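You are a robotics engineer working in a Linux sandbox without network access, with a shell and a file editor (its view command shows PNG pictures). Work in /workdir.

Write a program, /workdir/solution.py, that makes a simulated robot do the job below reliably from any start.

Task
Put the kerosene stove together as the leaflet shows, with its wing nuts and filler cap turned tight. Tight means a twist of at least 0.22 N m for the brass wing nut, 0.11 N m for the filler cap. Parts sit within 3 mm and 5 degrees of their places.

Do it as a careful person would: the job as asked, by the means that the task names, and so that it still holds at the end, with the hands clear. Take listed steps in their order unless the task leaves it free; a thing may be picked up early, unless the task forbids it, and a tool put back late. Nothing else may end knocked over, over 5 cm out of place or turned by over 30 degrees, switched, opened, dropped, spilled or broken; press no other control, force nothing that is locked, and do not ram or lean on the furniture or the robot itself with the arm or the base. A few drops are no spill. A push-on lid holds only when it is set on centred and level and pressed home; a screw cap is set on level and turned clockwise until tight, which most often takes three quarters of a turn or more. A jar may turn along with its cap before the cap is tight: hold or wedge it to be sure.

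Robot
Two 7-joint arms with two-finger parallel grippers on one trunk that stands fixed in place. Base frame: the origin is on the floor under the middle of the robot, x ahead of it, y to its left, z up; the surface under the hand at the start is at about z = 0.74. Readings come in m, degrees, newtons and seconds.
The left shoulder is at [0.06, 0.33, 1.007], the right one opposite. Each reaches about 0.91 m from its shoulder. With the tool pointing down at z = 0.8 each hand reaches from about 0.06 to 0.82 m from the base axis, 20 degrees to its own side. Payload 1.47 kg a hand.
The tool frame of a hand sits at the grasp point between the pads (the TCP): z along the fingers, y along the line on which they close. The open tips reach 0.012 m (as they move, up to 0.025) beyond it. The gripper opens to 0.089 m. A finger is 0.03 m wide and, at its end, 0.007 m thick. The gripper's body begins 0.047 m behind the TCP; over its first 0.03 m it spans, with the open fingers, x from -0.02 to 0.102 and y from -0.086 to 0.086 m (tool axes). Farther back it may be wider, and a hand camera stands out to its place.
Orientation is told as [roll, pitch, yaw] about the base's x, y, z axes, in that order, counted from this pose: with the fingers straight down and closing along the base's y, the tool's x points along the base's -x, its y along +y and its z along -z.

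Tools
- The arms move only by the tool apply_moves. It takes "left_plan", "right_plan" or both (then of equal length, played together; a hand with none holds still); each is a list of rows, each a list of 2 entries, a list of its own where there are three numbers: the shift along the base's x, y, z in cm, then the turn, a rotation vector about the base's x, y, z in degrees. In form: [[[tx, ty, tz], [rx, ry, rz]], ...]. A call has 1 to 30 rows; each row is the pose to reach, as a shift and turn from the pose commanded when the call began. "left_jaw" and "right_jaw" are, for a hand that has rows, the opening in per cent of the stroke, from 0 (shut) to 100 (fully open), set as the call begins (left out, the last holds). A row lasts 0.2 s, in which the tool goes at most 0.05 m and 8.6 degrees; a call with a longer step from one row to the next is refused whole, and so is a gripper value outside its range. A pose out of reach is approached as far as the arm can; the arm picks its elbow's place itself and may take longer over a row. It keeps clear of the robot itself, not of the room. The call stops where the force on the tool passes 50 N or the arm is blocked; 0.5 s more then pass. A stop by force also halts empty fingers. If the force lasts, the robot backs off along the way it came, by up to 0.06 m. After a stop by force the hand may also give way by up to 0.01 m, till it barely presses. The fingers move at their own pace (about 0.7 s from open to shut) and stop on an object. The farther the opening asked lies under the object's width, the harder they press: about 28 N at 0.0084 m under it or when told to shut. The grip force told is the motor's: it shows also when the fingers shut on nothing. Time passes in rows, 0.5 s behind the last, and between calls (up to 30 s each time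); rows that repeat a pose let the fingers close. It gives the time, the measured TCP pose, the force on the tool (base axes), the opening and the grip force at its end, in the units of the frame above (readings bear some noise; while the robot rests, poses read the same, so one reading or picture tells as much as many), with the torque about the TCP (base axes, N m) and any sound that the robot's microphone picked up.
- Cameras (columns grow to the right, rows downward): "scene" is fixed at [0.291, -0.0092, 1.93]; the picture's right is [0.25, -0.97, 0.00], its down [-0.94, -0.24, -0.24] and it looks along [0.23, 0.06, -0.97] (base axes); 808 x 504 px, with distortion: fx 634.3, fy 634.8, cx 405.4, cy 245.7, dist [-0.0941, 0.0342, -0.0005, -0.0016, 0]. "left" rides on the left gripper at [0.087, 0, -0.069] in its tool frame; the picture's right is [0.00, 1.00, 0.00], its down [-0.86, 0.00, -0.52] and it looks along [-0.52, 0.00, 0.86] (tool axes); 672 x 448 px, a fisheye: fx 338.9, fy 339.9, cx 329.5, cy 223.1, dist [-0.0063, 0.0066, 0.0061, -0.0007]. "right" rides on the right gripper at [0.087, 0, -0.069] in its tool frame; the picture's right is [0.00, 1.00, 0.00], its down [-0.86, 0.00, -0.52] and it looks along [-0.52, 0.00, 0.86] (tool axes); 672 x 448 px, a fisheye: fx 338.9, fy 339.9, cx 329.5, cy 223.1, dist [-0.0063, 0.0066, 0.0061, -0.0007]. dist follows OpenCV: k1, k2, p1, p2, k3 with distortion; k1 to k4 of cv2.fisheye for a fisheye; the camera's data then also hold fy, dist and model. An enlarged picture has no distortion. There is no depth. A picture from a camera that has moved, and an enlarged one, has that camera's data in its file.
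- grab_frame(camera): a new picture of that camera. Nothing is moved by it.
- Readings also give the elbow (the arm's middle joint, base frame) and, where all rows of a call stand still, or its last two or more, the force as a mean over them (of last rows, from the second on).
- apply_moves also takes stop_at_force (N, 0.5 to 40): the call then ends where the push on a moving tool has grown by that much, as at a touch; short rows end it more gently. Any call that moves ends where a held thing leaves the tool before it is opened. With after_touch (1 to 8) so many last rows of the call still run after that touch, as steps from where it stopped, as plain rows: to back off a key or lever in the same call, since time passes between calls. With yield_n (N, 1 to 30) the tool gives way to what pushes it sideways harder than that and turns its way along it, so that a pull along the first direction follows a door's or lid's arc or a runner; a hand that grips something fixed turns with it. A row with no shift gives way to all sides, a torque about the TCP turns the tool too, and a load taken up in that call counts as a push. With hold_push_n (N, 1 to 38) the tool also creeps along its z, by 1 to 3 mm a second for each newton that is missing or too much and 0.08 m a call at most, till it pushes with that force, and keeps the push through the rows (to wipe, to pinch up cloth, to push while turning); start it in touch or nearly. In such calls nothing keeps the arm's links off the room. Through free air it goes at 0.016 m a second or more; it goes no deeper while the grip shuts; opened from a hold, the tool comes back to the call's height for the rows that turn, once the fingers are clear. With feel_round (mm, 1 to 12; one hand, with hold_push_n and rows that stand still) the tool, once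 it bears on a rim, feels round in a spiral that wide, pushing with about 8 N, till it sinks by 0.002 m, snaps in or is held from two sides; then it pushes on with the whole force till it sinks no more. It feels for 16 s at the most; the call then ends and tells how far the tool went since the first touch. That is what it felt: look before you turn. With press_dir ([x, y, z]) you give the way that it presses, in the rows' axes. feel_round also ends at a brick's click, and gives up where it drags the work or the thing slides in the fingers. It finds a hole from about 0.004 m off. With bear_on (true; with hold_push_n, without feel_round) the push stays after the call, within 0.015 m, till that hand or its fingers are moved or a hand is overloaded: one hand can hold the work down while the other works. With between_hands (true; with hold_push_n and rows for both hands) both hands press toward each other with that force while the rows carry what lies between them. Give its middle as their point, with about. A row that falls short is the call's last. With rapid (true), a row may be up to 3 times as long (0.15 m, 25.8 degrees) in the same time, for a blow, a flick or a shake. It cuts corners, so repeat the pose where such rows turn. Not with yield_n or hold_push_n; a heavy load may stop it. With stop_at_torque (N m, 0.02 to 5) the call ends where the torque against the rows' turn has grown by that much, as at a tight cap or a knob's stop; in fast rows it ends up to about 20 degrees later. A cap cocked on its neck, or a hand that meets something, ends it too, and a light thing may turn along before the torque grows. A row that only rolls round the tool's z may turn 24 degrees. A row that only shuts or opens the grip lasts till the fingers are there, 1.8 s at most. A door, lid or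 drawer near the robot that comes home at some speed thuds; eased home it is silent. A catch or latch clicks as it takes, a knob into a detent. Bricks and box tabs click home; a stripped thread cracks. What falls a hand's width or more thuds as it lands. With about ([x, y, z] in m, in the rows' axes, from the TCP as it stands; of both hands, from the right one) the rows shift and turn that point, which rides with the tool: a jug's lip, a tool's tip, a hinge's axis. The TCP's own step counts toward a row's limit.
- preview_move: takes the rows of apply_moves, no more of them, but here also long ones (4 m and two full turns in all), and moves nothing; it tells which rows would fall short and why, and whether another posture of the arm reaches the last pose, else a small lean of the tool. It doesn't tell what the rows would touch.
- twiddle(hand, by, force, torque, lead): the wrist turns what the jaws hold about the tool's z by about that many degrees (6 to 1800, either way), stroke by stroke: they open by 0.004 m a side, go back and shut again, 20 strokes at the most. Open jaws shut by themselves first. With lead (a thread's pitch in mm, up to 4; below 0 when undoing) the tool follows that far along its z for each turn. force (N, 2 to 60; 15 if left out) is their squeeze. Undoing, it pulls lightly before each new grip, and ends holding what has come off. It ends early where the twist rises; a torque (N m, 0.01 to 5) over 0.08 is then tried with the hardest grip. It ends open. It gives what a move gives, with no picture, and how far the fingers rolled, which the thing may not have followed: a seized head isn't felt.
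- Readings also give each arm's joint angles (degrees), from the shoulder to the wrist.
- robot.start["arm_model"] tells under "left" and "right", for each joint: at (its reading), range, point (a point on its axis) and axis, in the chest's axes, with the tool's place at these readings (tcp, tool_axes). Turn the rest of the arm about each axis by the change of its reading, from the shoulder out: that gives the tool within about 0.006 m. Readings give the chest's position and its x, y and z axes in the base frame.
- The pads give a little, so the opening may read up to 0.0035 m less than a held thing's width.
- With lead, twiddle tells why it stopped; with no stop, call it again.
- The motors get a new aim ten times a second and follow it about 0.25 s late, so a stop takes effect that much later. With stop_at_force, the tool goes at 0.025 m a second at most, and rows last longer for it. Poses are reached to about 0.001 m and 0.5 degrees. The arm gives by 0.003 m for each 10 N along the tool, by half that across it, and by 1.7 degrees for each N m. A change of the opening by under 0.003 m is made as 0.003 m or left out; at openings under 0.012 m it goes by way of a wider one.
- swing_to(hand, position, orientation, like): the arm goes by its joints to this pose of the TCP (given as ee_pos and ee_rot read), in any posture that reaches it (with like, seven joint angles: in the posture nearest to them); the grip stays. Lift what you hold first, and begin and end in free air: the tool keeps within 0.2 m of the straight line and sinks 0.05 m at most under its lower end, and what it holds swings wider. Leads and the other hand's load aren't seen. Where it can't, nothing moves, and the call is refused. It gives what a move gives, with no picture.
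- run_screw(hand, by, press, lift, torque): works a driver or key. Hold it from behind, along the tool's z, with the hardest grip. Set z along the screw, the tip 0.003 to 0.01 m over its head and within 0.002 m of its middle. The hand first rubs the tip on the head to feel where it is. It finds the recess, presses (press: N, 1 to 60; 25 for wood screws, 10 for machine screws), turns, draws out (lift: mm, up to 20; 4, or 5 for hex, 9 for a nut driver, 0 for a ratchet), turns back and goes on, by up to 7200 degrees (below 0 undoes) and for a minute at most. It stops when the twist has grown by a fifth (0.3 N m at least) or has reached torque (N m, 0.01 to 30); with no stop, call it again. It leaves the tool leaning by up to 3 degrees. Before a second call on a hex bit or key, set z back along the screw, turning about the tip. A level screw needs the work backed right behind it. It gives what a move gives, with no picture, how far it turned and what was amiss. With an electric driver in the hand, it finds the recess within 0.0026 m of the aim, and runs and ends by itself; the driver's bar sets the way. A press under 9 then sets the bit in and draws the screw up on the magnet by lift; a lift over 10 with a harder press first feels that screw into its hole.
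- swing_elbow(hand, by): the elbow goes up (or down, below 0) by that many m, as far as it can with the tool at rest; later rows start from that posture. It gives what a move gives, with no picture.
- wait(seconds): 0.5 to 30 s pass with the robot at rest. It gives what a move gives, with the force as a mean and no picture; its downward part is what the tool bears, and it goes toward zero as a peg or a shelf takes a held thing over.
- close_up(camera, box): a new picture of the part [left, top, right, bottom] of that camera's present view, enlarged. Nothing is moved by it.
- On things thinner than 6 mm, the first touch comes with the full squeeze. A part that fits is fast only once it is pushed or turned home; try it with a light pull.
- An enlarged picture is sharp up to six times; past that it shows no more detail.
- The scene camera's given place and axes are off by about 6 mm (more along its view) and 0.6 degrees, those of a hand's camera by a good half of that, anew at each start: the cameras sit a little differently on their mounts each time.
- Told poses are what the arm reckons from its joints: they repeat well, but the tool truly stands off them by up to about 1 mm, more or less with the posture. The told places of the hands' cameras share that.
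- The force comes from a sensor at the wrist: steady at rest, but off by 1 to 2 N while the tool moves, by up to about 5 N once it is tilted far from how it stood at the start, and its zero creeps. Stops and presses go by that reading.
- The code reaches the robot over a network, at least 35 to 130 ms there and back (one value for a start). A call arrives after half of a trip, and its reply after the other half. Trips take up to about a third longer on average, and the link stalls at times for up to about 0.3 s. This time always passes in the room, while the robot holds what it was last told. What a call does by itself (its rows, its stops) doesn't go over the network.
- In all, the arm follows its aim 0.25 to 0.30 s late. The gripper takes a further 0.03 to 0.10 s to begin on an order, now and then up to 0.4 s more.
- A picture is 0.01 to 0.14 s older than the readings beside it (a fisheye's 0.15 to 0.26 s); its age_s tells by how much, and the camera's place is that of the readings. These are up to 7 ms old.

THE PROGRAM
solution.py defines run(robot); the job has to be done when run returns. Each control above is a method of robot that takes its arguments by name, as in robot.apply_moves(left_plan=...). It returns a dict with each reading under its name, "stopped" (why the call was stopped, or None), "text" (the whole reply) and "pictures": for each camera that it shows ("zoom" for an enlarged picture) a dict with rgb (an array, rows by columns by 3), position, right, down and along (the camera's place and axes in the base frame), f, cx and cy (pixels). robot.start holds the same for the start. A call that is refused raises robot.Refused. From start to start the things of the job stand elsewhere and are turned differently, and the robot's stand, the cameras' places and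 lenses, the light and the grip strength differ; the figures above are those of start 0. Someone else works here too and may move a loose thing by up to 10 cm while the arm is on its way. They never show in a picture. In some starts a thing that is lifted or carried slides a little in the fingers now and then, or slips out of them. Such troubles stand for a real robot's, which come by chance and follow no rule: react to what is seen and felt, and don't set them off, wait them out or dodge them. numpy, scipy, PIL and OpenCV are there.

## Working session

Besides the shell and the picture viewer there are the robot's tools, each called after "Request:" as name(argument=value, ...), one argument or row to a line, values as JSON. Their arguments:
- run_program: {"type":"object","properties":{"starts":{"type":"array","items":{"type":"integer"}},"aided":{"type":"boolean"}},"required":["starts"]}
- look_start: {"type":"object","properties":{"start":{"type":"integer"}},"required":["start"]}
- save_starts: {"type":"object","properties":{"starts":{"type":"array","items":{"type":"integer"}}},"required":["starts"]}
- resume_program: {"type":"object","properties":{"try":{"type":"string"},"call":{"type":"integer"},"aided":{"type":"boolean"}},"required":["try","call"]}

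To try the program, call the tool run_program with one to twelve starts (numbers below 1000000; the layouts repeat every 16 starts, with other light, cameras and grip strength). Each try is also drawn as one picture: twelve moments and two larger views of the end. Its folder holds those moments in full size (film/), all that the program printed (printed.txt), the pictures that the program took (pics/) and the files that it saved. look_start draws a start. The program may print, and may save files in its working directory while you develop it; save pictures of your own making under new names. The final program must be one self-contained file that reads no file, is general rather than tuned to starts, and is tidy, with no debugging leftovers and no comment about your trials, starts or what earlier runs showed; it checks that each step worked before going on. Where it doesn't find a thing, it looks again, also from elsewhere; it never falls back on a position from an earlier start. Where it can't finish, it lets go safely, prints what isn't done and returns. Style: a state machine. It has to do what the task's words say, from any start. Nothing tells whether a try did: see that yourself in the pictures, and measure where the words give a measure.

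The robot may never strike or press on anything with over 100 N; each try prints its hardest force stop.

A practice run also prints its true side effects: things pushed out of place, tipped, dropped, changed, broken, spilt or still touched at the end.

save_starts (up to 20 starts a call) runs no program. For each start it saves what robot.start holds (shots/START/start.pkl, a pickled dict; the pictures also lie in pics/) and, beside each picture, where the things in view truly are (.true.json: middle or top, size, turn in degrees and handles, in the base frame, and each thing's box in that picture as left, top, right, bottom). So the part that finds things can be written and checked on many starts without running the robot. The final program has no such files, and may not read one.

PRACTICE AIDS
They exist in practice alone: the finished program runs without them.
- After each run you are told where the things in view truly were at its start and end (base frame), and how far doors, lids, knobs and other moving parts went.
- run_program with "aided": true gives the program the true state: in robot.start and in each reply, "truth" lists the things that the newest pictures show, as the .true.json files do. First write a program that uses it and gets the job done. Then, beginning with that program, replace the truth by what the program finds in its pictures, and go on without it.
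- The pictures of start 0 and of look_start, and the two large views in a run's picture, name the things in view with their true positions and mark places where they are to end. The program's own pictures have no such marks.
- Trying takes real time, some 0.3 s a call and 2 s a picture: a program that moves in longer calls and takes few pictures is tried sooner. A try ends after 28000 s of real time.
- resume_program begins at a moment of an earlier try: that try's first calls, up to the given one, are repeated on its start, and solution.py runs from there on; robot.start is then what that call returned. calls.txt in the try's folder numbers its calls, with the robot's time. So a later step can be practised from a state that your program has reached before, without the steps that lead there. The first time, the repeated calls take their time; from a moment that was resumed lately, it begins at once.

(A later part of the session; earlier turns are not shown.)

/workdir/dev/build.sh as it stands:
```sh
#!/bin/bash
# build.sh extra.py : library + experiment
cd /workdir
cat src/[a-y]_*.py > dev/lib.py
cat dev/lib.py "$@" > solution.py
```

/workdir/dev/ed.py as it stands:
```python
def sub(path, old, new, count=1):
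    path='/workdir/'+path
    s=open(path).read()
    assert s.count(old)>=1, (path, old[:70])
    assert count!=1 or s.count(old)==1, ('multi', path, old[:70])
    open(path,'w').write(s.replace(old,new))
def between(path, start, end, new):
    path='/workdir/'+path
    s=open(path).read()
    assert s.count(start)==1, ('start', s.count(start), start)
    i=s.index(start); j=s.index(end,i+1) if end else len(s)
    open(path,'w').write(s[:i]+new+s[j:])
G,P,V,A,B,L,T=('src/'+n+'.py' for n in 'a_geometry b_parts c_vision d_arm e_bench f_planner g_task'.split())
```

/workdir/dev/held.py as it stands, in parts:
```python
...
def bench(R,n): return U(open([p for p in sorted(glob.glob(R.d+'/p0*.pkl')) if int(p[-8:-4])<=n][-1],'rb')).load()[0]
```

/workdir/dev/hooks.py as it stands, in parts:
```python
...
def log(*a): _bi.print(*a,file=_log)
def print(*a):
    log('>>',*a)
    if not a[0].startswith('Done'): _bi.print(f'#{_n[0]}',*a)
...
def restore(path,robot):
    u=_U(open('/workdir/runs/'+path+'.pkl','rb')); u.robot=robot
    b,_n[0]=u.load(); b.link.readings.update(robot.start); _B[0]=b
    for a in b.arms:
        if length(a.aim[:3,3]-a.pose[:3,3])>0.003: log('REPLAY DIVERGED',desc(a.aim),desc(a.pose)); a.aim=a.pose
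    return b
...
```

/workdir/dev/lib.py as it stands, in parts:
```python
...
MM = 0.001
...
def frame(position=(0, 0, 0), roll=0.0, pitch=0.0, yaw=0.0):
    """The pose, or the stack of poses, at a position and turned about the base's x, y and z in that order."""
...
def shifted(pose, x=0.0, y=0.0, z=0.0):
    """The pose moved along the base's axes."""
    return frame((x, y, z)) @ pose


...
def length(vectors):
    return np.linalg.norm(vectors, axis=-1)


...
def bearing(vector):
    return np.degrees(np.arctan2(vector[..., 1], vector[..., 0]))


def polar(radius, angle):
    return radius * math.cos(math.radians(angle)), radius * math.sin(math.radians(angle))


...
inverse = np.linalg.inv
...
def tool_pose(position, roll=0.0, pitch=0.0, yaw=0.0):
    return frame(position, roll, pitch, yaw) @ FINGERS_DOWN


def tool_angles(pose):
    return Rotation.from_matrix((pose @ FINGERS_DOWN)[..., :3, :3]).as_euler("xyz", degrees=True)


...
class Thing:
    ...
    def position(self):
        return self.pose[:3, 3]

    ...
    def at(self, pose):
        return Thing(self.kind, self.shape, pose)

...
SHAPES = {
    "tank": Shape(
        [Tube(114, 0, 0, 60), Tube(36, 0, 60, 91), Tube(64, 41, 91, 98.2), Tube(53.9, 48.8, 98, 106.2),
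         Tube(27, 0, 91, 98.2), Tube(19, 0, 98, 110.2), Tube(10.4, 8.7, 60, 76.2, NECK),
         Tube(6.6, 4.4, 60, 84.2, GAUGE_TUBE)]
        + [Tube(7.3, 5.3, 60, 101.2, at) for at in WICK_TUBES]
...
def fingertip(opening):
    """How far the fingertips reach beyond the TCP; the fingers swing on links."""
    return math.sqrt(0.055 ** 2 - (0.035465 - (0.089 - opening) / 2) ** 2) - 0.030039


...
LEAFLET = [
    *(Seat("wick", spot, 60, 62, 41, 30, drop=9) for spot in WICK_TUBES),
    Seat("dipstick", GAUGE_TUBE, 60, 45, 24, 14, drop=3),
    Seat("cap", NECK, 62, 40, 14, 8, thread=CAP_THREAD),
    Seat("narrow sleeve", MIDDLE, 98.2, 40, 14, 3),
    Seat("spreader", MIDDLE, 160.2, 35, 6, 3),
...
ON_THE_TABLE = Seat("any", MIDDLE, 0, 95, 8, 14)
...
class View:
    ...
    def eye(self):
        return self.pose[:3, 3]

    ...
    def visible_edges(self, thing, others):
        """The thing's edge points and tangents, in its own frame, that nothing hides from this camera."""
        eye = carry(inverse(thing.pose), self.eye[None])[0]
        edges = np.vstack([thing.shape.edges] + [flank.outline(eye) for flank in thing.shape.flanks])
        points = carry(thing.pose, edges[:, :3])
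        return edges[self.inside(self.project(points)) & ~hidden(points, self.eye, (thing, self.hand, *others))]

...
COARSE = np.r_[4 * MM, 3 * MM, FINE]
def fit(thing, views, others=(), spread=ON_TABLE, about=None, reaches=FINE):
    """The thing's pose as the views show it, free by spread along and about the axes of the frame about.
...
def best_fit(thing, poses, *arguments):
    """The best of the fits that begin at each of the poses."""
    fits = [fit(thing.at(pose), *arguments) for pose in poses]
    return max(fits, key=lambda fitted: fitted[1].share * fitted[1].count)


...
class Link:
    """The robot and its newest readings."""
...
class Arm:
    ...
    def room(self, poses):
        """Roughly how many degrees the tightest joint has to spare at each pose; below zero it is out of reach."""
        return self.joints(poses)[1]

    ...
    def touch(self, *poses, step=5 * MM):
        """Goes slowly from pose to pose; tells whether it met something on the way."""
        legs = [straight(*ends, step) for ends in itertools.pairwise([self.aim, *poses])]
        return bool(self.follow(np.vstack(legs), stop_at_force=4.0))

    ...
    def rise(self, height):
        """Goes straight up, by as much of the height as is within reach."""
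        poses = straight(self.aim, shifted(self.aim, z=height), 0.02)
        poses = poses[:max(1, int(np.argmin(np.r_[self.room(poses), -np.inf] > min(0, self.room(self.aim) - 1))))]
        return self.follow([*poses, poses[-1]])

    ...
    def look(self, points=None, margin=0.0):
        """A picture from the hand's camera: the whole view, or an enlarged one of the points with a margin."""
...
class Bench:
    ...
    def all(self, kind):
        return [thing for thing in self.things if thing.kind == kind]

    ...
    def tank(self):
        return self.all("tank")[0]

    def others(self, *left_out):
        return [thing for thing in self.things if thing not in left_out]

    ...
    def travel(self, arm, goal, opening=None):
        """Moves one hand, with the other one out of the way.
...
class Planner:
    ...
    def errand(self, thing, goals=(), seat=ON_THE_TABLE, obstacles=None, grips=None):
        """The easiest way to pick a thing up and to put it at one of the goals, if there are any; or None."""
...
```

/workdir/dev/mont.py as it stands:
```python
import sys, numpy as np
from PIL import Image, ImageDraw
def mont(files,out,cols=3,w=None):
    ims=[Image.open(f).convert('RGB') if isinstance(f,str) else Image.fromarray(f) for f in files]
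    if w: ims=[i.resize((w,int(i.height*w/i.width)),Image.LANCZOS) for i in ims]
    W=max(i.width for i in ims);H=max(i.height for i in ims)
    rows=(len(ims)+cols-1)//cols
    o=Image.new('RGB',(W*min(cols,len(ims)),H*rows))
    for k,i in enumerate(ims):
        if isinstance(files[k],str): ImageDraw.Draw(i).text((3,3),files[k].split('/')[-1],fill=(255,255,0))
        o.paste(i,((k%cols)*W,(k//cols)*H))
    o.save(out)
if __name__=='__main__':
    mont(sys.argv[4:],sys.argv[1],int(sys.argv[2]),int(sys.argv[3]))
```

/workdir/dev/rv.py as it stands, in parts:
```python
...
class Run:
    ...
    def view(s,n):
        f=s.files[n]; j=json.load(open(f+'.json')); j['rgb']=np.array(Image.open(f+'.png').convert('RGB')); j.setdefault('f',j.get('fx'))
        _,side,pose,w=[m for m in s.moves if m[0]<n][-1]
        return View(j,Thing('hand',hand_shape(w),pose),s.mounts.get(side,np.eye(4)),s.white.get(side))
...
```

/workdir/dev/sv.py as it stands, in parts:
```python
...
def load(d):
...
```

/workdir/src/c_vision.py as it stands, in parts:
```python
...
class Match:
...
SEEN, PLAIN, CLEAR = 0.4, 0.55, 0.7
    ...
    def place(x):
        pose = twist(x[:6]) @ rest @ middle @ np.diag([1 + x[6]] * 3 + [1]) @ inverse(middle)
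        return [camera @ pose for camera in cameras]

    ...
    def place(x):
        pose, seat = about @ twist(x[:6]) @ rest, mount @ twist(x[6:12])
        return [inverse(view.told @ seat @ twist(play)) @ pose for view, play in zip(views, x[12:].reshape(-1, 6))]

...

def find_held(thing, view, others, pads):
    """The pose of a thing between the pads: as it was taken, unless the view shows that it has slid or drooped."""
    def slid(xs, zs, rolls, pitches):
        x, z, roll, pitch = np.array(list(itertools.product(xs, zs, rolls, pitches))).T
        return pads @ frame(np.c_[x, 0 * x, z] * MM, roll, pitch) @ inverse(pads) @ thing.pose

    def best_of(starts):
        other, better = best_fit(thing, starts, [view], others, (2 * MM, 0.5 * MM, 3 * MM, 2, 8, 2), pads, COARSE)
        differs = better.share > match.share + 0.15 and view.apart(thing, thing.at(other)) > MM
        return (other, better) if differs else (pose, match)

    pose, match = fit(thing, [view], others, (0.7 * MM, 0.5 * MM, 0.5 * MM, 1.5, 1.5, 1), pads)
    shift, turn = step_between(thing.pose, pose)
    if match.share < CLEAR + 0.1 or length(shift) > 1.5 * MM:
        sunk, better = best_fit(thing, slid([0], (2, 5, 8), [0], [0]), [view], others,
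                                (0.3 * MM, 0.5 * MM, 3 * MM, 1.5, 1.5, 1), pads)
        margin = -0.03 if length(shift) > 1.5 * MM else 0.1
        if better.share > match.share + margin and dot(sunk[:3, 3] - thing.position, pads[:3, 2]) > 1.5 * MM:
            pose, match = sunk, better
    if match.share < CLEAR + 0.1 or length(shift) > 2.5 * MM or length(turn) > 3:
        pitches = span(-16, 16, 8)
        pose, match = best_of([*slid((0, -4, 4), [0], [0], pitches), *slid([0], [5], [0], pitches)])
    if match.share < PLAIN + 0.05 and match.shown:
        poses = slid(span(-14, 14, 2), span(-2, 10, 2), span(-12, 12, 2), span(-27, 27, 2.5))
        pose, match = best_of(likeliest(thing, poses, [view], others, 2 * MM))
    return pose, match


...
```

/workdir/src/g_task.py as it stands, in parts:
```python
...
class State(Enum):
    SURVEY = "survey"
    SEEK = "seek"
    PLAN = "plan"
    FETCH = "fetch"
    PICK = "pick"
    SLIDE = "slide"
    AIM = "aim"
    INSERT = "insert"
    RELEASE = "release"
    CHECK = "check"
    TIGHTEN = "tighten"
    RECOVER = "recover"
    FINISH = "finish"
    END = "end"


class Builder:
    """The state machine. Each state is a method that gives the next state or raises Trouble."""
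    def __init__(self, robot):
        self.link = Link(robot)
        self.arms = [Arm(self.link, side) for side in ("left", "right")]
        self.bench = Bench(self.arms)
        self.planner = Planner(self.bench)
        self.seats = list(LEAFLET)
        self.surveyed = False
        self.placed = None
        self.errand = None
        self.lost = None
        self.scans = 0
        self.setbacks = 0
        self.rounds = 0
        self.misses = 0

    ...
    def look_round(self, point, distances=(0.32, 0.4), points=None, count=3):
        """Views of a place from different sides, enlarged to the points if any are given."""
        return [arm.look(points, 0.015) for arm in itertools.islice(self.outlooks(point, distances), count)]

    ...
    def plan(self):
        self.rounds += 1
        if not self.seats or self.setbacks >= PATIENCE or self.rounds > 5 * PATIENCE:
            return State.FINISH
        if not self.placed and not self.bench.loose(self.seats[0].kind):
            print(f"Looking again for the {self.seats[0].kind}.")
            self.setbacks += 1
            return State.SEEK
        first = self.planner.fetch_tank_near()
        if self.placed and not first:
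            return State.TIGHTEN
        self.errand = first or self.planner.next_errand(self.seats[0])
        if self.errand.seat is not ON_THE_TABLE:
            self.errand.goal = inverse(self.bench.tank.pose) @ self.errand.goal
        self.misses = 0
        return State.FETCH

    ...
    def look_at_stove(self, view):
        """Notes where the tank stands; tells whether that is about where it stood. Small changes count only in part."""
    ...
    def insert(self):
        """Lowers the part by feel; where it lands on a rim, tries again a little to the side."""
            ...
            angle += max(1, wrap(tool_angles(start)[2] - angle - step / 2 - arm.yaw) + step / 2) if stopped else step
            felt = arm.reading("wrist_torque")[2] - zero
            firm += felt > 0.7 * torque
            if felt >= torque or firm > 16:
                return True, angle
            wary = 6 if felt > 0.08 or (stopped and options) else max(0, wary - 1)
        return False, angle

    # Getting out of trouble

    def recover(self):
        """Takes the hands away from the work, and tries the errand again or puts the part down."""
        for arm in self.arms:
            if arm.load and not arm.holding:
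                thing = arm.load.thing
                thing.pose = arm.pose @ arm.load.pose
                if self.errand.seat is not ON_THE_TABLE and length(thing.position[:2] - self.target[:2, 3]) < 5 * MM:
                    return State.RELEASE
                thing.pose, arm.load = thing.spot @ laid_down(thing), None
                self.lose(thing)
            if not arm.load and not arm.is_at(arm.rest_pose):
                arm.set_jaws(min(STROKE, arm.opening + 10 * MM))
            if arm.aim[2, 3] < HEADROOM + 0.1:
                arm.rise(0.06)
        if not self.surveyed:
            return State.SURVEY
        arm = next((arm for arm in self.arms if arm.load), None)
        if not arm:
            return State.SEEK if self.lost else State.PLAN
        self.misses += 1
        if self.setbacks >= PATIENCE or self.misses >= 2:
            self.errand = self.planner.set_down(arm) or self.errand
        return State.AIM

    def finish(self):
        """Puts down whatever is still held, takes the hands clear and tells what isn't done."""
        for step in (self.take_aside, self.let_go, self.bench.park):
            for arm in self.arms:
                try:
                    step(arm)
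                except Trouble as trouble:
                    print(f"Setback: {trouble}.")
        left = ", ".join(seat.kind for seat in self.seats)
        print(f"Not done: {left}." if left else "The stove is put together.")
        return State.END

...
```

```bash
cd /workdir && sed -n 1,200p src/f_planner.py
```

```text
# ---------------------------------------------------------------------------------------------- planning

POST_REACH = 0.66
LONGEST_DRAW = 0.06
STEEPEST = 62


def drawn(start, goal):
    """The poses of a thing that is drawn along the table.

    A plate that is to be propped goes with its edge raised, and ends just over its prop.
    """
    knots = [goal] if lean(goal) < 4 else [propped(pose, bearing(goal[2]), slant - lean(pose))
                                           for pose, slant in ((start, 11), (goal, 11), (goal, lean(goal) + 0.6))]
    return np.vstack([straight(*leg, 5 * MM, 1.5) for leg in itertools.pairwise([start, *knots])])


def movable(things):
    return all(lie_of(thing).grips for thing in things)


@dataclass
class Errand:
    """A part's way to its seat or to another place on the table."""
    thing: Thing
    arm: Arm
    grip: Grip
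    goal: np.ndarray
    seat: Seat
    effort: float


class Planner:
    """Chooses what to move next, with which hand and by which grip."""

    def __init__(self, bench):
        self.bench, self.arms = bench, bench.arms
        self.failures = []
        self.blocked = {arm: [] for arm in self.arms}
        self.rack_home = None

    def effort(self, arm, poses, opening, lift, obstacles, steepest=STEEPEST):
        """What speaks against each pose of the hand and the way straight up from it: infinite where it can't be."""
        leans = tilt(poses)
        room = np.minimum(arm.room(poses), arm.room(shifted(poses, z=lift))) * (leans < steepest)
        efforts = np.where(room > 0, np.maximum(0, 25 - room) / 10 + np.maximum(0, leans - 35) / 4, np.inf)
        gaps = np.where(room > 0, ROOMY, 0)
        for height in (0, 0.025, 0.05, 0.08, 0.11, 0.14, 0.17, 0.2):
            free = gaps > MM
            if free.any():
                raised = shifted(poses[free], z=height)
                gaps[free] = np.minimum(gaps[free], self.bench.clearance(arm, raised, opening, obstacles))
        return efforts + np.where(gaps > MM, np.maximum(0, 8 * MM - gaps) / (4 * MM), np.inf)

    def effort_in_sight(self, arm, poses, opening, lift, obstacles):
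        """The effort, and more where the camera of the lifted hand can't see its fingertips or their place below."""
        lifted = shifted(poses, z=lift)
        tips = carry(np.array([poses, lifted]), np.array([(0, -6, 15), (0, 6, 15)]) * MM)
        eyes = np.broadcast_to((lifted @ CAMERA)[:, None, :3, 3], tips.shape)
        blind = hidden(tips.reshape(-1, 3), eyes.reshape(-1, 3), obstacles).reshape(tips.shape[:3]).mean((0, 2))
        return self.effort(arm, poses, opening, lift, obstacles) + 2.5 * blind

    def doubt(self, thing, arm, holds):
        """What speaks against each hold because the hand has failed on the thing, the more so with a like hold.

        A pose that the hand has twice been kept from isn't tried again.
        """
        steps = [step_between(pose, thing.pose @ holds) for pose in self.blocked[arm]]
        barred = sum((length(shifts) < 0.02) & (length(turns) < 25) for shifts, turns in steps) >= 2
        return np.where(barred, np.inf, sum(0.3 + 1.5 * (length(step_between(failed.grip.pose, holds)[1]) < 25)
                                            for failed in self.failures if failed.thing is thing and failed.arm is arm))

    def errand(self, thing, goals=(), seat=ON_THE_TABLE, obstacles=None, grips=None):
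        """The easiest way to pick a thing up and to put it at one of the goals, if there are any; or None."""
        grips, turns = (grips, [0]) if grips else (lie_of(thing).grips, lie_of(thing).turns)
        if obstacles is None:
            obstacles = self.bench.others(thing, *self.bench.contents(thing))
        best = Errand(thing, None, None, None, seat, np.inf)
        for grip, arm in itertools.product(grips, self.arms):
            holds = frame(yaw=np.array(turns)) @ grip.pose
            if best.effort <= grip.cost or (len(goals) and tilt(goals[0] @ holds).min() > STEEPEST):
                continue
            efforts = (grip.cost + self.doubt(thing, arm, holds)
                       + self.effort_in_sight(arm, thing.pose @ holds, grip.opening, grip.lift, obstacles))
            known, options = {}, []
            for index in np.argsort(efforts):
                if efforts[index] >= min([best.effort] + [option.effort + 0.5 for option in options]):
                    break
                there = [0.0]
                if len(goals):
                    poses = shifted(goals @ holds[index], z=seat.rest)
                    keys = [tuple(np.round(pose, 4).flat) for pose in poses]
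                    if any(key not in known for key in keys):
                        lift = seat.hover * MM - seat.rest
                        known.update(zip(keys, self.effort_in_sight(arm, poses, grip.release, lift, obstacles)))
                    there = [known[key] for key in keys]
                goal = goals[np.argmin(there)] if len(goals) else None
                options.append(Errand(thing, arm, grip.turned(turns[index]), goal, seat, efforts[index] + min(there)))
            options.sort(key=lambda option: option.effort)
            better = [option for option in options[:2] if option.effort < best.effort]
            best = next((option for option in better if not len(goals) or self.has_paths(option, obstacles)), best)
        return best if best.arm else None

    def has_paths(self, errand, obstacles):
        arm, grip = errand.arm, errand.grip
        load = Load(errand.thing, inverse(grip.pose), grip)
        obstacles = obstacles + [other.hand(other.rest_pose, STROKE) for other in self.arms if other is not arm]
        above = shifted(errand.thing.pose @ grip.pose, z=grip.lift)
        there = shifted(errand.goal @ grip.pose, z=errand.seat.hover * MM)
        legs = [(arm.rest_pose, above, grip.opening, None)]
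        if not grip.draws:
            legs.append((above, there, grip.width, load))
        return all(self.bench.route(arm, np.array(ends), opening, obstacles, held) is not None
                   for *ends, opening, held in legs)

    def onward(self, thing, seat, obstacles=None):
        """The errand that takes a thing to the seat or, if it has fallen over, sets it on its foot; or None."""
        lie = lie_of(thing)
        obstacles = self.bench.others(thing) if obstacles is None else obstacles
        if lie.righted:
            goals = thing.spot @ frame((0, 0, 2 * MM), yaw=np.arange(0, 360, 30)) @ resting(thing.kind, lie.righted)
            roomy = all(other.distance(carry(goals[::3], thing.shape.skin)).min() > 4 * MM for other in obstacles)
            return self.errand(thing, goals, obstacles=obstacles) if roomy else None
        if lie.drop:
            seat = replace(seat, drop=lie.drop, inside=lie.drop + 3.5)
        return self.errand(thing, self.bench.tank.pose @ seat.pose(np.array(seat.yaws)), seat, obstacles)

    def next_errand(self, seat):
        """The errand that fills the seat, or one that has to come before it."""
        parts = sorted(self.bench.loose(seat.kind), key=lambda part: part.standing)
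        first = seat.kind == "plate" and (self.clear_under_plate(seat) or self.prop(parts[0], seat))
        if first:
            return first
        errands = filter(None, (self.onward(part, seat) for part in parts))
        errand = next(errands, None) if seat.kind == "wick" else min(errands, key=lambda e: e.effort, default=None)
        for part in parts:
            errand = errand or (self.errand(part) and self.relay(part, seat)) or self.uncover(part)
        if not errand:
            raise Trouble(f"no hand can bring the {seat.kind} to its place")
        return errand

    def spots(self, thing, kept_free=()):
        """Free places for the thing on the table, the best first: with room round them, and off the tank."""
        outlines = [footprint(other) for other in self.bench.others(thing, *self.bench.holders)]
        radius, here, rated = length(thing.at(laid_down(thing)).skin[:, :2]).max(), thing.spot[:3, 3], []
        for spot in itertools.product(span(0.2, 0.8, 0.0125), span(-0.55, 0.65, 0.0125), [TABLE]):
            overhang = radius + outside(self.bench.outline, spot)
            if overhang < 0.4 * radius and length(spot - here) > 0.015:
                room = min([outside(outline, spot) for outline in outlines]
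                           + [outside(outline, spot) - 0.025 for outline in kept_free]) - radius
                farthest = max(length(arm.shoulder[:2] - spot[:2]) for arm in self.arms)
                if room > 8 * MM:
                    room = min(room, length(spot - self.bench.tank.position) - 0.17 - radius, 0.06)
                    rated.append((0.15 * farthest + 2 * max(0, overhang) - room, spot))
        chosen = []
        for _, spot in sorted(rated):
            if all(length(other - spot) > 0.045 for other in chosen):
                chosen.append(np.array(spot))
        return chosen[:24]

    def relay(self, thing, seat=None, kept_free=(), helps=bool):
        """An errand that puts the thing where it helps, and is easy to pick up and to take to the seat; or None."""
        obstacles = self.bench.others(thing)
        for spot in self.spots(thing, kept_free):
            goals = frame(spot, yaw=np.arange(0, 360, 30)) @ laid_down(thing)
            if not helps(thing.at(goals[0])) or not self.errand(thing, goals):
                continue
            moved = [thing.at(goal) for goal in (goals[:1] if thing.standing and not thing.shape.period else goals)]
            later = [self.onward(there, seat, obstacles) if seat else self.errand(there, obstacles=obstacles)
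                     for there in moved]
            efforts = np.resize([errand.effort if errand else np.inf for errand in later], len(goals))
            for tolerance in (0.5, 2, 5):
                usable = goals[efforts < efforts.min() + tolerance]
                errand = len(usable) and self.errand(thing, usable)
                if errand:
                    return errand
        return None

    def clear_away(self, blockers, outline):
        """An errand toward having the blockers out of the outline, or None."""
        if not movable(blockers):
            return None
        first = next(filter(self.errand, blockers), None)
        return self.relay(first, kept_free=[outline]) if first else self.uncover(blockers[0])

    def fetch_tank_near(self):
        """An errand toward having all three posts within reach of an upright hand, or None.

        The tank is drawn by its foremost stub, and may swing round behind it.
        """
        tank = self.bench.tank
        middle = tank.position[:2]
        posts, stubs = (np.array(list(spots)) @ tank.pose[:2, :2].T * MM for spots in (POSTS, HANDLES))

        def farthest(shift):
            return np.min([length(middle + posts + shift - arm.shoulder[:2]) for arm in self.arms], 0).max()

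        if farthest(0) < POST_REACH + (12 if self.bench.contents(tank) else 4) * MM:
```

```bash
cd /workdir/dev && cat > ch3.py <<'EOF'
from rv import *
import lib, time
class U(pickle.Unpickler):
    def persistent_load(s,p): return getattr(lib,p[1]) if p[0]=='c' else SHAPES[p[1]] if p[0]=='s' else (LEAFLET+[ON_THE_TABLE])[p[1]] if p[0]=='l' else None
def find_on_collar(chimney, views, others):
    sides = frame(yaw=np.arange(0, 360, 30))
    ridden = sides @ frame((5 * MM, 0, 4 * MM), pitch=4) @ inverse(sides)
    spread = (2 * MM, 2 * MM, 0.5 * MM, 0.7, 0.7, 0.1)
    return best_fit(chimney, chimney.pose @ [np.eye(4), *ridden], views, others, spread, None, COARSE), fit(chimney,views,others,spread,None,COARSE)[1], best_fit(chimney, chimney.pose @ ridden, views, others, spread, None, COARSE)
names=[d.split('/')[-2] for d in sorted(glob.glob('/workdir/runs/05[345]_*/log.txt'))]
names=['062_start169']+names[int(sys.argv[1])::2] if sys.argv[1]=='0' else names[1::2]
for name in names:
    try:
        r=Run(name); txt=r.log
        i=next(i for i,l in enumerate(txt) if l.startswith('== check plate')); j=next(i for i,l in enumerate(txt) if l.startswith('== fetch pan ring'))
        num=lambda k:int(next(l for l in txt[k::-1] if l.startswith('#')).split()[0][1:])
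        a,z=num(i),num(j)
        b,_=U(open(f'{r.d}/p{z:04d}.pkl','rb')).load()
    except Exception as x: continue
    ch=b.bench.all('chimney')[0]; oth=b.bench.others(ch); out=[]
    for n in [c for c in r.calls if a<c<=z]:
        v=r.view(n); e=v.visible_edges(ch,oth)
        if (e[:,2]>0.083).sum()<90: continue
        t=time.time(); (p,m),m0,(p1,m1)=find_on_collar(ch,[v],oth)
        out.append(f"{n}: off {length((ch.at(p).top-ch.top)[:2])/MM:.0f} seat {m0.share:.2f}/{m0.count} askew {m1.share:.2f}/{m1.count} {length((ch.at(p1).top-ch.top)[:2])/MM:.0f}"+(f" dir {bearing(ch.at(p).top-ch.top):.0f} {time.time()-t:.1f}s" if '062' in name else ''))
    print(name[9:],*out[-2:],sep=' | ',flush=True)
EOF
(timeout 560 python ch3.py 0 > m1.txt 2>&1 &  timeout 560 python ch3.py 1 > m2.txt 2>&1; wait); cat m1.txt m2.txt
```

```text
169 | 366: off 0 seat 0.76/112 askew 0.43/70 12 dir 177 1.2s | 584: off 12 seat 0.29/34 askew 0.51/49 12 dir 36 1.2s
125 | 528: off 1 seat 0.83/86 askew 0.35/34 6 | 624: off 0 seat 0.94/90 askew 0.56/39 8
129 | 500: off 0 seat 0.88/92 askew 0.45/24 12 | 602: off 1 seat 0.87/107 askew 0.26/27 13
137 | 756: off 1 seat 0.96/115 askew 0.41/30 11 | 771: off 1 seat 0.93/104 askew 0.70/74 5
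139 | 580: off 1 seat 0.83/116 askew 0.43/61 12 | 788: off 1 seat 0.89/110 askew 0.39/42 6
141 | 565: off 1 seat 0.73/75 askew 0.43/36 8 | 668: off 1 seat 0.87/85 askew 0.30/16 10
143 | 372: off 6 seat 0.40/40 askew 0.73/68 6 | 480: off 1 seat 0.70/69 askew 0.45/35 8
145 | 604: off 0 seat 0.85/79 askew 0.30/26 6 | 708: off 1 seat 0.78/91 askew 0.32/29 7
147 | 639: off 12 seat 0.44/61 askew 0.46/83 12 | 749: off 1 seat 0.37/44 askew 0.40/31 9
139 | 567: off 2 seat 0.92/162 askew 0.56/85 6 | 673: off 1 seat 0.87/106 askew 0.43/45 7
126 | 426: off 1 seat 0.70/93 askew 0.45/70 12
132 | 628: off 1 seat 0.94/93 askew 0.36/19 10 | 732: off 1 seat 0.86/84 askew 0.60/42 8
138 | 481: off 1 seat 0.71/75 askew 0.49/44 7 | 596: off 1 seat 0.57/57 askew 0.55/35 9
140 | 379: off 2 seat 0.62/85 askew 0.50/50 7 | 482: off 3 seat 0.58/61 askew 0.58/59 5
142 | 414: off 2 seat 0.82/110 askew 0.52/44 10 | 531: off 1 seat 0.83/78 askew 0.29/17 9
144 | 381: off 0 seat 0.70/100 askew 0.41/68 11
146 | 516: off 1 seat 0.90/90 askew 0.33/31 7 | 626: off 1 seat 0.87/88 askew 0.40/39 6
148 | 625: off 2 seat 0.92/111 askew 0.80/88 6 | 716: off 0 seat 0.91/89 askew 0.34/31 6
```

```bash
cd /workdir && python - <<'EOF'
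import sys; sys.path.insert(0,'/workdir/dev')
from ed import *
sub('src/c_vision.py','''def find_held(thing, view, others, pads):
''','''def find_riding(chimney, views, others):
    """The chimney as it stands, if it has left its seat and rides on the collar with one side; or None."""
    sides, spread = frame(yaw=np.arange(0, 360, 30)), (2 * MM, 2 * MM, 0.5 * MM, 0.7, 0.7, 0.1)
    poses = chimney.pose @ sides @ frame((5 * MM, 0, 4 * MM), pitch=4) @ inverse(sides)
    seated = fit(chimney, views, others, spread, reaches=COARSE)[1]
    pose, match = best_fit(chimney, poses, views, others, spread, None, COARSE)
    astray = length(chimney.at(pose).top - chimney.top) > 8 * MM
    return chimney.at(pose) if astray and match.share > max(SEEN, seated.share + 0.05) else None


def find_held(thing, view, others, pads):
''')
sub('src/g_task.py','''    TIGHTEN = "tighten"
''','''    TIGHTEN = "tighten"
    INSPECT = "inspect"
    RESEAT = "reseat"
''')
sub('src/g_task.py','''        self.lost = None
        self.scans = 0
''','''        self.lost = None
        self.riding = None
        self.inspections_left = 4
        self.scans = 0
''')
sub('src/g_task.py','''            return State.TIGHTEN
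        self.errand =''','''            return State.TIGHTEN
        if self.seats[0].kind == "pan ring" and self.inspections_left and not first:
            return State.INSPECT
        self.errand =''')
sub('src/g_task.py','''    # Getting out of trouble

''','''    # Getting out of trouble

    def inspect(self):
        """Before the pan ring hides it, looks whether the chimney still sits in its place under the plate."""
        chimney = self.bench.all("chimney")[0]
        views = self.look_round(chimney.top, (0.22, 0.28), chimney.edges, 2)
        self.riding = find_riding(chimney, views, self.bench.others(chimney))
        self.inspections_left = self.inspections_left - 1 if self.riding else 0
        return State.RESEAT if self.inspections_left else State.PLAN

    def reseat(self):
        """Pushes the raised side of the chimney outward with the shut fingers, so that it drops over its collar."""
        print("The chimney has left its place.")
        middle = self.bench.tank.position
        side = frame(middle + (0, 0, 183 * MM + fingertip(0)), yaw=bearing(middle - self.riding.top))
        pushes = [side @ tool_pose(np.outer((26, 43), (MM, 0, 0)), yaw=yaw) for yaw in (0, 180)]
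        arm, push = max(itertools.product(self.arms, pushes), key=lambda option: option[0].room(option[1]).min())
        self.bench.travel(arm, shifted(push[0], z=0.05), 0)
        if self.look_at_stove(arm.look()):
            arm.touch(*push, step=3 * MM)
            arm.rise(0.05)
        return State.INSPECT

''')
sub('src/g_task.py','''        left = ", ".join(seat.kind for seat in self.seats)
''','''        left = ", ".join(part.kind for part in (self.riding, *self.seats) if part)
''')
EOF
cat > dev/r4.py <<'EOF'

_c2=Link.call
def _tr(self,control,**k):
    r=_c2(self,control,**k)
    log('   TRUE',[(i['centre'],i['yaw'],i['tilt']) for i in r.get('truth') or [] if 'chimney' in i['name'] or 'wide' in i['name']])
    return r
Link.call=_tr
def run(robot):
    b=restore('062_start169/p0672',robot)
    b.riding,b.inspections_left=None,4
    Builder.survey=lambda s:State.PLAN
    b.run()
EOF
dev/build.sh dev/hooks.py dev/r4.py; awk 'length>120' src/*.py | wc -l
cd dev; python - <<'EOF'
from rv import *
ch=Thing('chimney',SHAPES['chimney'],frame((.5,.2,.838)))
print(find_riding(ch,[],[]))
side=frame((.5,.2,.94),yaw=200)
for y in (0,180): 
    p=side@tool_pose(np.outer((26,43),(MM,0,0)),yaw=y); print(p[:,:3,3]*1000,tool_angles(p))
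EOF
```

```text
0
None
[[475.57 191.11 940.  ]
 [459.59 185.29 940.  ]] [[   0.   -0. -160.]
 [   0.   -0. -160.]]
[[475.57 191.11 940.  ]
 [459.59 185.29 940.  ]] [[ 0. -0. 20.]
 [ 0. -0. 20.]]
```

Request:
resume_program(
  try="062_start169",
  call=672,
  aided=true,
)

```text
start 169: the program ran to its end; ended at 1444 s after 25 calls; force stops 0; side effects: none; picture: runs/065_start169/film.png
truly, at the start (base frame, m): stove tank middle [0.575, 0.2, 0.845], turned -90.0 degrees; stove wick middle [0.405, 0.577, 0.778], turned -86.0 degrees; stove wick middle [0.408, 0.545, 0.778], turned -86.0 degrees; stove wick middle [0.41, 0.513, 0.778], turned -86.0 degrees; stove wick middle [0.412, 0.481, 0.778], turned -86.0 degrees; stove wick middle [0.414, 0.449, 0.778], turned -86.0 degrees; stove wick middle [0.416, 0.417, 0.778], turned -86.0 degrees; fuel dipstick middle [0.477, 0.528, 0.746], turned 81.0 degrees; narrow flame sleeve middle [0.517, -0.27, 0.774], turned 130.0 degrees; flame spreader middle [0.645, -0.268, 0.754], turned 37.0 degrees; wide flame sleeve middle [0.398, -0.212, 0.779], turned 161.0 degrees; stove chimney middle [0.457, -0.006, 0.782], turned -85.0 degrees; stove top plate middle [0.68, 0.49, 0.746], turned -25.0 degrees; pan ring middle [0.65, -0.073, 0.76], turned -80.0 degrees; brass wing nut middle [0.419, 0.255, 0.749], turned 142.0 degrees; brass wing nut middle [0.498, -0.201, 0.749], turned 154.0 degrees
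truly, at the end (base frame, m): stove tank middle [0.575, 0.2, 0.845], turned -90.0 degrees; stove wick middle [0.575, 0.166, 0.83], turned -58.0 degrees; stove wick middle [0.604, 0.183, 0.83], turned 150.0 degrees; stove wick middle [0.604, 0.217, 0.83], turned -122.0 degrees; stove wick middle [0.545, 0.183, 0.83], turned -150.0 degrees; fuel dipstick middle [0.621, 0.118, 0.825], turned 135.0 degrees; narrow flame sleeve middle [0.574, 0.2, 0.872], turned 70.0 degrees; flame spreader middle [0.575, 0.2, 0.912], turned -154.0 degrees; wide flame sleeve middle [0.575, 0.2, 0.877], turned -64.0 degrees; stove chimney middle [0.575, 0.199, 0.88], turned 39.0 degrees; stove top plate middle [0.575, 0.202, 0.936], turned -90.0 degrees; pan ring middle [0.572, 0.194, 0.946], turned -108.0 degrees; brass wing nut middle [0.671, 0.2, 0.942], turned -22.0 degrees; brass wing nut middle [0.527, 0.117, 0.942], turned -127.0 degrees; brass wing nut middle [0.527, 0.283, 0.942], turned -74.0 degrees; filler cap middle [0.482, 0.201, 0.811], turned 138.0 degrees
#673 Setback: the left hand was stopped on its way (it fell short).
#697 The stove is put together.
```

```bash
cd /workdir/runs/065_start169; awk '/TRUE/{if($0!=p)print; p=$0; next}{print}' log.txt | cut -c1-190 | head -50
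```

```text
== plan pan ring real 1567
== inspect pan ring real 1567
#673 t1393 l10 jaw=100 P540.8,211.4,1037.6 R7.4,29.6,175.4 F-1.3,0.0,0.0 T-0.01,-0.14,0.04 w88.7/0  | q 19,-17,-6,134,3,32,4
   TRUE [([0.575, 0.2, 0.877], -64.0, 0), ([0.575, 0.199, 0.88], 39.0, 0)]
>> Setback: the left hand was stopped on its way (it fell short).
== recover pan ring real 1570
#674 t1394 l1 jaw=100 P540.7,211.6,1037.6 R7.4,29.6,175.4 F-1.2,0.2,-0.2 T-0.04,-0.13,0.02 w88.7/0  | q 19,-17,-6,134,3,32,4
#675 t1396 l5  P540.0,212.5,1098.1 R7.4,29.6,175.4 F-1.0,-0.3,-0.5 T0.01,-0.14,0.05 w88.7/0  | q 18,-19,-5,126,2,42,5
== plan pan ring real 1572
== inspect pan ring real 1572
#676 t1397 l3 jaw=100 P540.0,212.4,1038.5 R0.3,29.9,160.0 F-1.1,-0.1,-0.3 T-0.01,-0.13,0.04 w88.7/0  | q 21,-17,-8,134,3,33,-9
#678 t1402 l19 jaw=100 P545.4,249.9,1093.3 R0.1,0.0,-60.3 F-0.7,0.3,-0.2 T-0.05,-0.07,0.01 w88.7/0  | q 5,3,5,93,-0,84,129
  fit find_riding chimney M(0.91,331) d0.0,-0.2,1.5 r-0.1,-0.1,0.0 s-0.8
  best_fit find_riding chimney M(0.37,110) d0.4,-0.0,4.1 r-2.8,-2.2,0.0 s0.0
== plan pan ring real 1579
  errand pan ring left seat 0.5 0,0,136 -> 0,0,108 cpu 0
== fetch pan ring real 1579
#680 t1409 l27 jaw=24.7 P609.4,-25.3,886.9 R0.3,-0.1,135.5 F-0.5,0.2,0.3 T-0.03,-0.05,0.01 w21.6/0  | q 18,44,24,71,-17,69,-3
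  fit review tank M(0.67,117) d0.1,0.9,-0.0 r-0.0,0.0,-0.8 s-0.0
  fit review pan ring M(0.81,223) d0.6,-1.2,0.0 r0.0,0.0,-0.1 s0.1
  find_near fetch pan ring M(0.75,236) d-0.1,-1.2,0.0 r0.0,0.0,-0.0 s0.3
== pick pan ring real 1587
#683 t1411 l1 force=4 P609.5,-27.2,887.4 R0.3,-0.1,135.5 F-0.3,0.5,0.3 T-0.08,-0.02,0.01 w21.6/0  | q 18,44,24,70,-17,70,-3
#684 t1416 l20 force=4 P609.6,-27.0,792.0 R0.3,-0.1,135.5 F-0.6,0.2,0.2 T-0.03,-0.06,0.01 w21.6/0  | q 18,50,22,76,-19,58,-2
#685 t1417 l1 jaw=0 P609.6,-27.0,792.2 R0.3,-0.1,135.6 F-0.6,0.4,0.4 T-0.15,-0.18,0.04 w5.9/28  | q 18,50,22,76,-19,58,-2
#686 t1419 l7  P609.2,-26.6,886.8 R0.3,-0.4,135.5 F-0.7,0.3,-2.8 T0.06,0.05,0.01 w5.9/28  | q 17,44,25,70,-18,70,-2
== aim pan ring real 1596
#687 t1422 l12  P557.7,250.9,1028.7 R0.6,-0.1,107.8 F-0.7,0.4,-3.2 T0.09,-0.03,0.01 w5.9/27  | q -14,6,24,100,-2,75,-61
  fit look_at_stove tank M(0.56,523) d0.4,0.5,-0.0 r0.0,0.0,-0.2 s-0.1
  search_stove look_at_stove tank M(0.23,235) d-4.1,9.5,0.0 r0.0,-0.1,-50.8 s-0.3
#689 t1430 l2  P557.7,251.0,1028.7 R0.5,-0.1,107.8 F-0.7,0.3,-3.2 T0.10,-0.02,0.01 w5.9/28  | q -14,6,24,100,-2,75,-61
  find_held look_at_load pan ring M(0.70,161) d0.0,0.1,-0.1 r-0.4,-0.4,0.5 s-0.0
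  find_exactly look_at_guide plate M(0.91,227) d0.2,1.9,0.0 r0.0,-0.0,-0.0 s0.2
== insert pan ring real 1621
#691 t1434 l8 force=4 P557.5,253.2,990.0 R-0.1,0.2,108.4 F-0.5,0.5,-2.8 T0.07,0.00,0.01 w5.9/28  | q -14,6,24,107,-2,68,-61
#692 t1436 l7 force=4 P557.4,253.2,978.7 R-0.1,0.2,108.4 F-0.2,-0.1,-2.8 T0.09,0.01,0.02 w5.9/28  | q -14,6,24,108,-3,66,-61
#693 t1438 l1 force=4 P557.5,253.3,978.3 R-0.1,0.4,108.4 F-0.6,-0.1,-1.8 T0.04,-0.08,0.01 w5.9/28 the force on the tool chan | q -14,6,24,108,-2,66,-61
== release pan ring real 1634
#694 t1439 l1 jaw=15.7 P557.5,253.3,978.4 R-0.1,0.4,108.4 F-0.9,0.3,0.3 T-0.04,-0.10,0.01 w14.0/0  | q -14,6,24,108,-2,66,-61
#695 t1440 l4  P557.1,252.8,1028.2 R-0.1,0.3,108.4 F-0.9,0.4,-0.2 T-0.06,-0.09,0.01 w14.0/0  | q -14,5,24,102,-2,74,-61
== check pan ring real 1637
  find_exactly look_at_guide plate M(0.95,148) d0.0,0.1,0.0 r0.0,0.0,-0.0 s0.1
  fit looks_seated pan ring M(0.79,254) d-0.2,1.0,-0.0 r0.5,0.3,0.7 s-0.0
>> Done: pan ring.
== plan  real 1638
== finish  real 1638
#697 t1444 l16  P347.6,445.6,1160.4 R0.2,-0.1,-158.2 F-0.6,0.0,0.1 T-0.01,-0.04,0.01 w14.0/0  | q -34,-30,8,112,4,97,-5
>> The stove is put together.
```

```bash
cd /workdir && cat > dev/e28.py <<'EOF'

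_c2=Link.call
def _tr(self,control,**k):
    r=_c2(self,control,**k)
    s=[(i['name'][:9],i['centre'],i['tilt']) for i in r.get('truth') or [] if 'chimney' in i['name'] or 'wide' in i['name']]
    if s!=getattr(self,'s',None): log('   TRUE',s)
    self.s=s
    return r
Link.call=_tr
_ins=Builder.insert; _ls=Builder.looks_seated
def insert(self):
    e=self.errand
    if e.thing.kind!='chimney' or e.seat is ON_THE_TABLE: return _ins(self)
    seat=e.seat; e.seat=replace(seat,drop=10.5,inside=13)
    try: r=_ins(self)
    finally: e.seat=seat
    h=(self.bench.tank.position[0]*1e6)%360; log('OFFSET',h)
    e.arm.touch(shifted(e.arm.aim,*polar(7*MM,h)))
    return r
Builder.insert=insert
Builder.looks_seated=lambda self,arm: self.errand.thing.kind=='chimney' or _ls(self,arm)
def run(robot):
    b=Builder(robot); b.seats=[*LEAFLET[8:13],LEAFLET[-1]]; b.run()
EOF
dev/build.sh dev/hooks.py dev/e28.py
```

```text
(no output)
```

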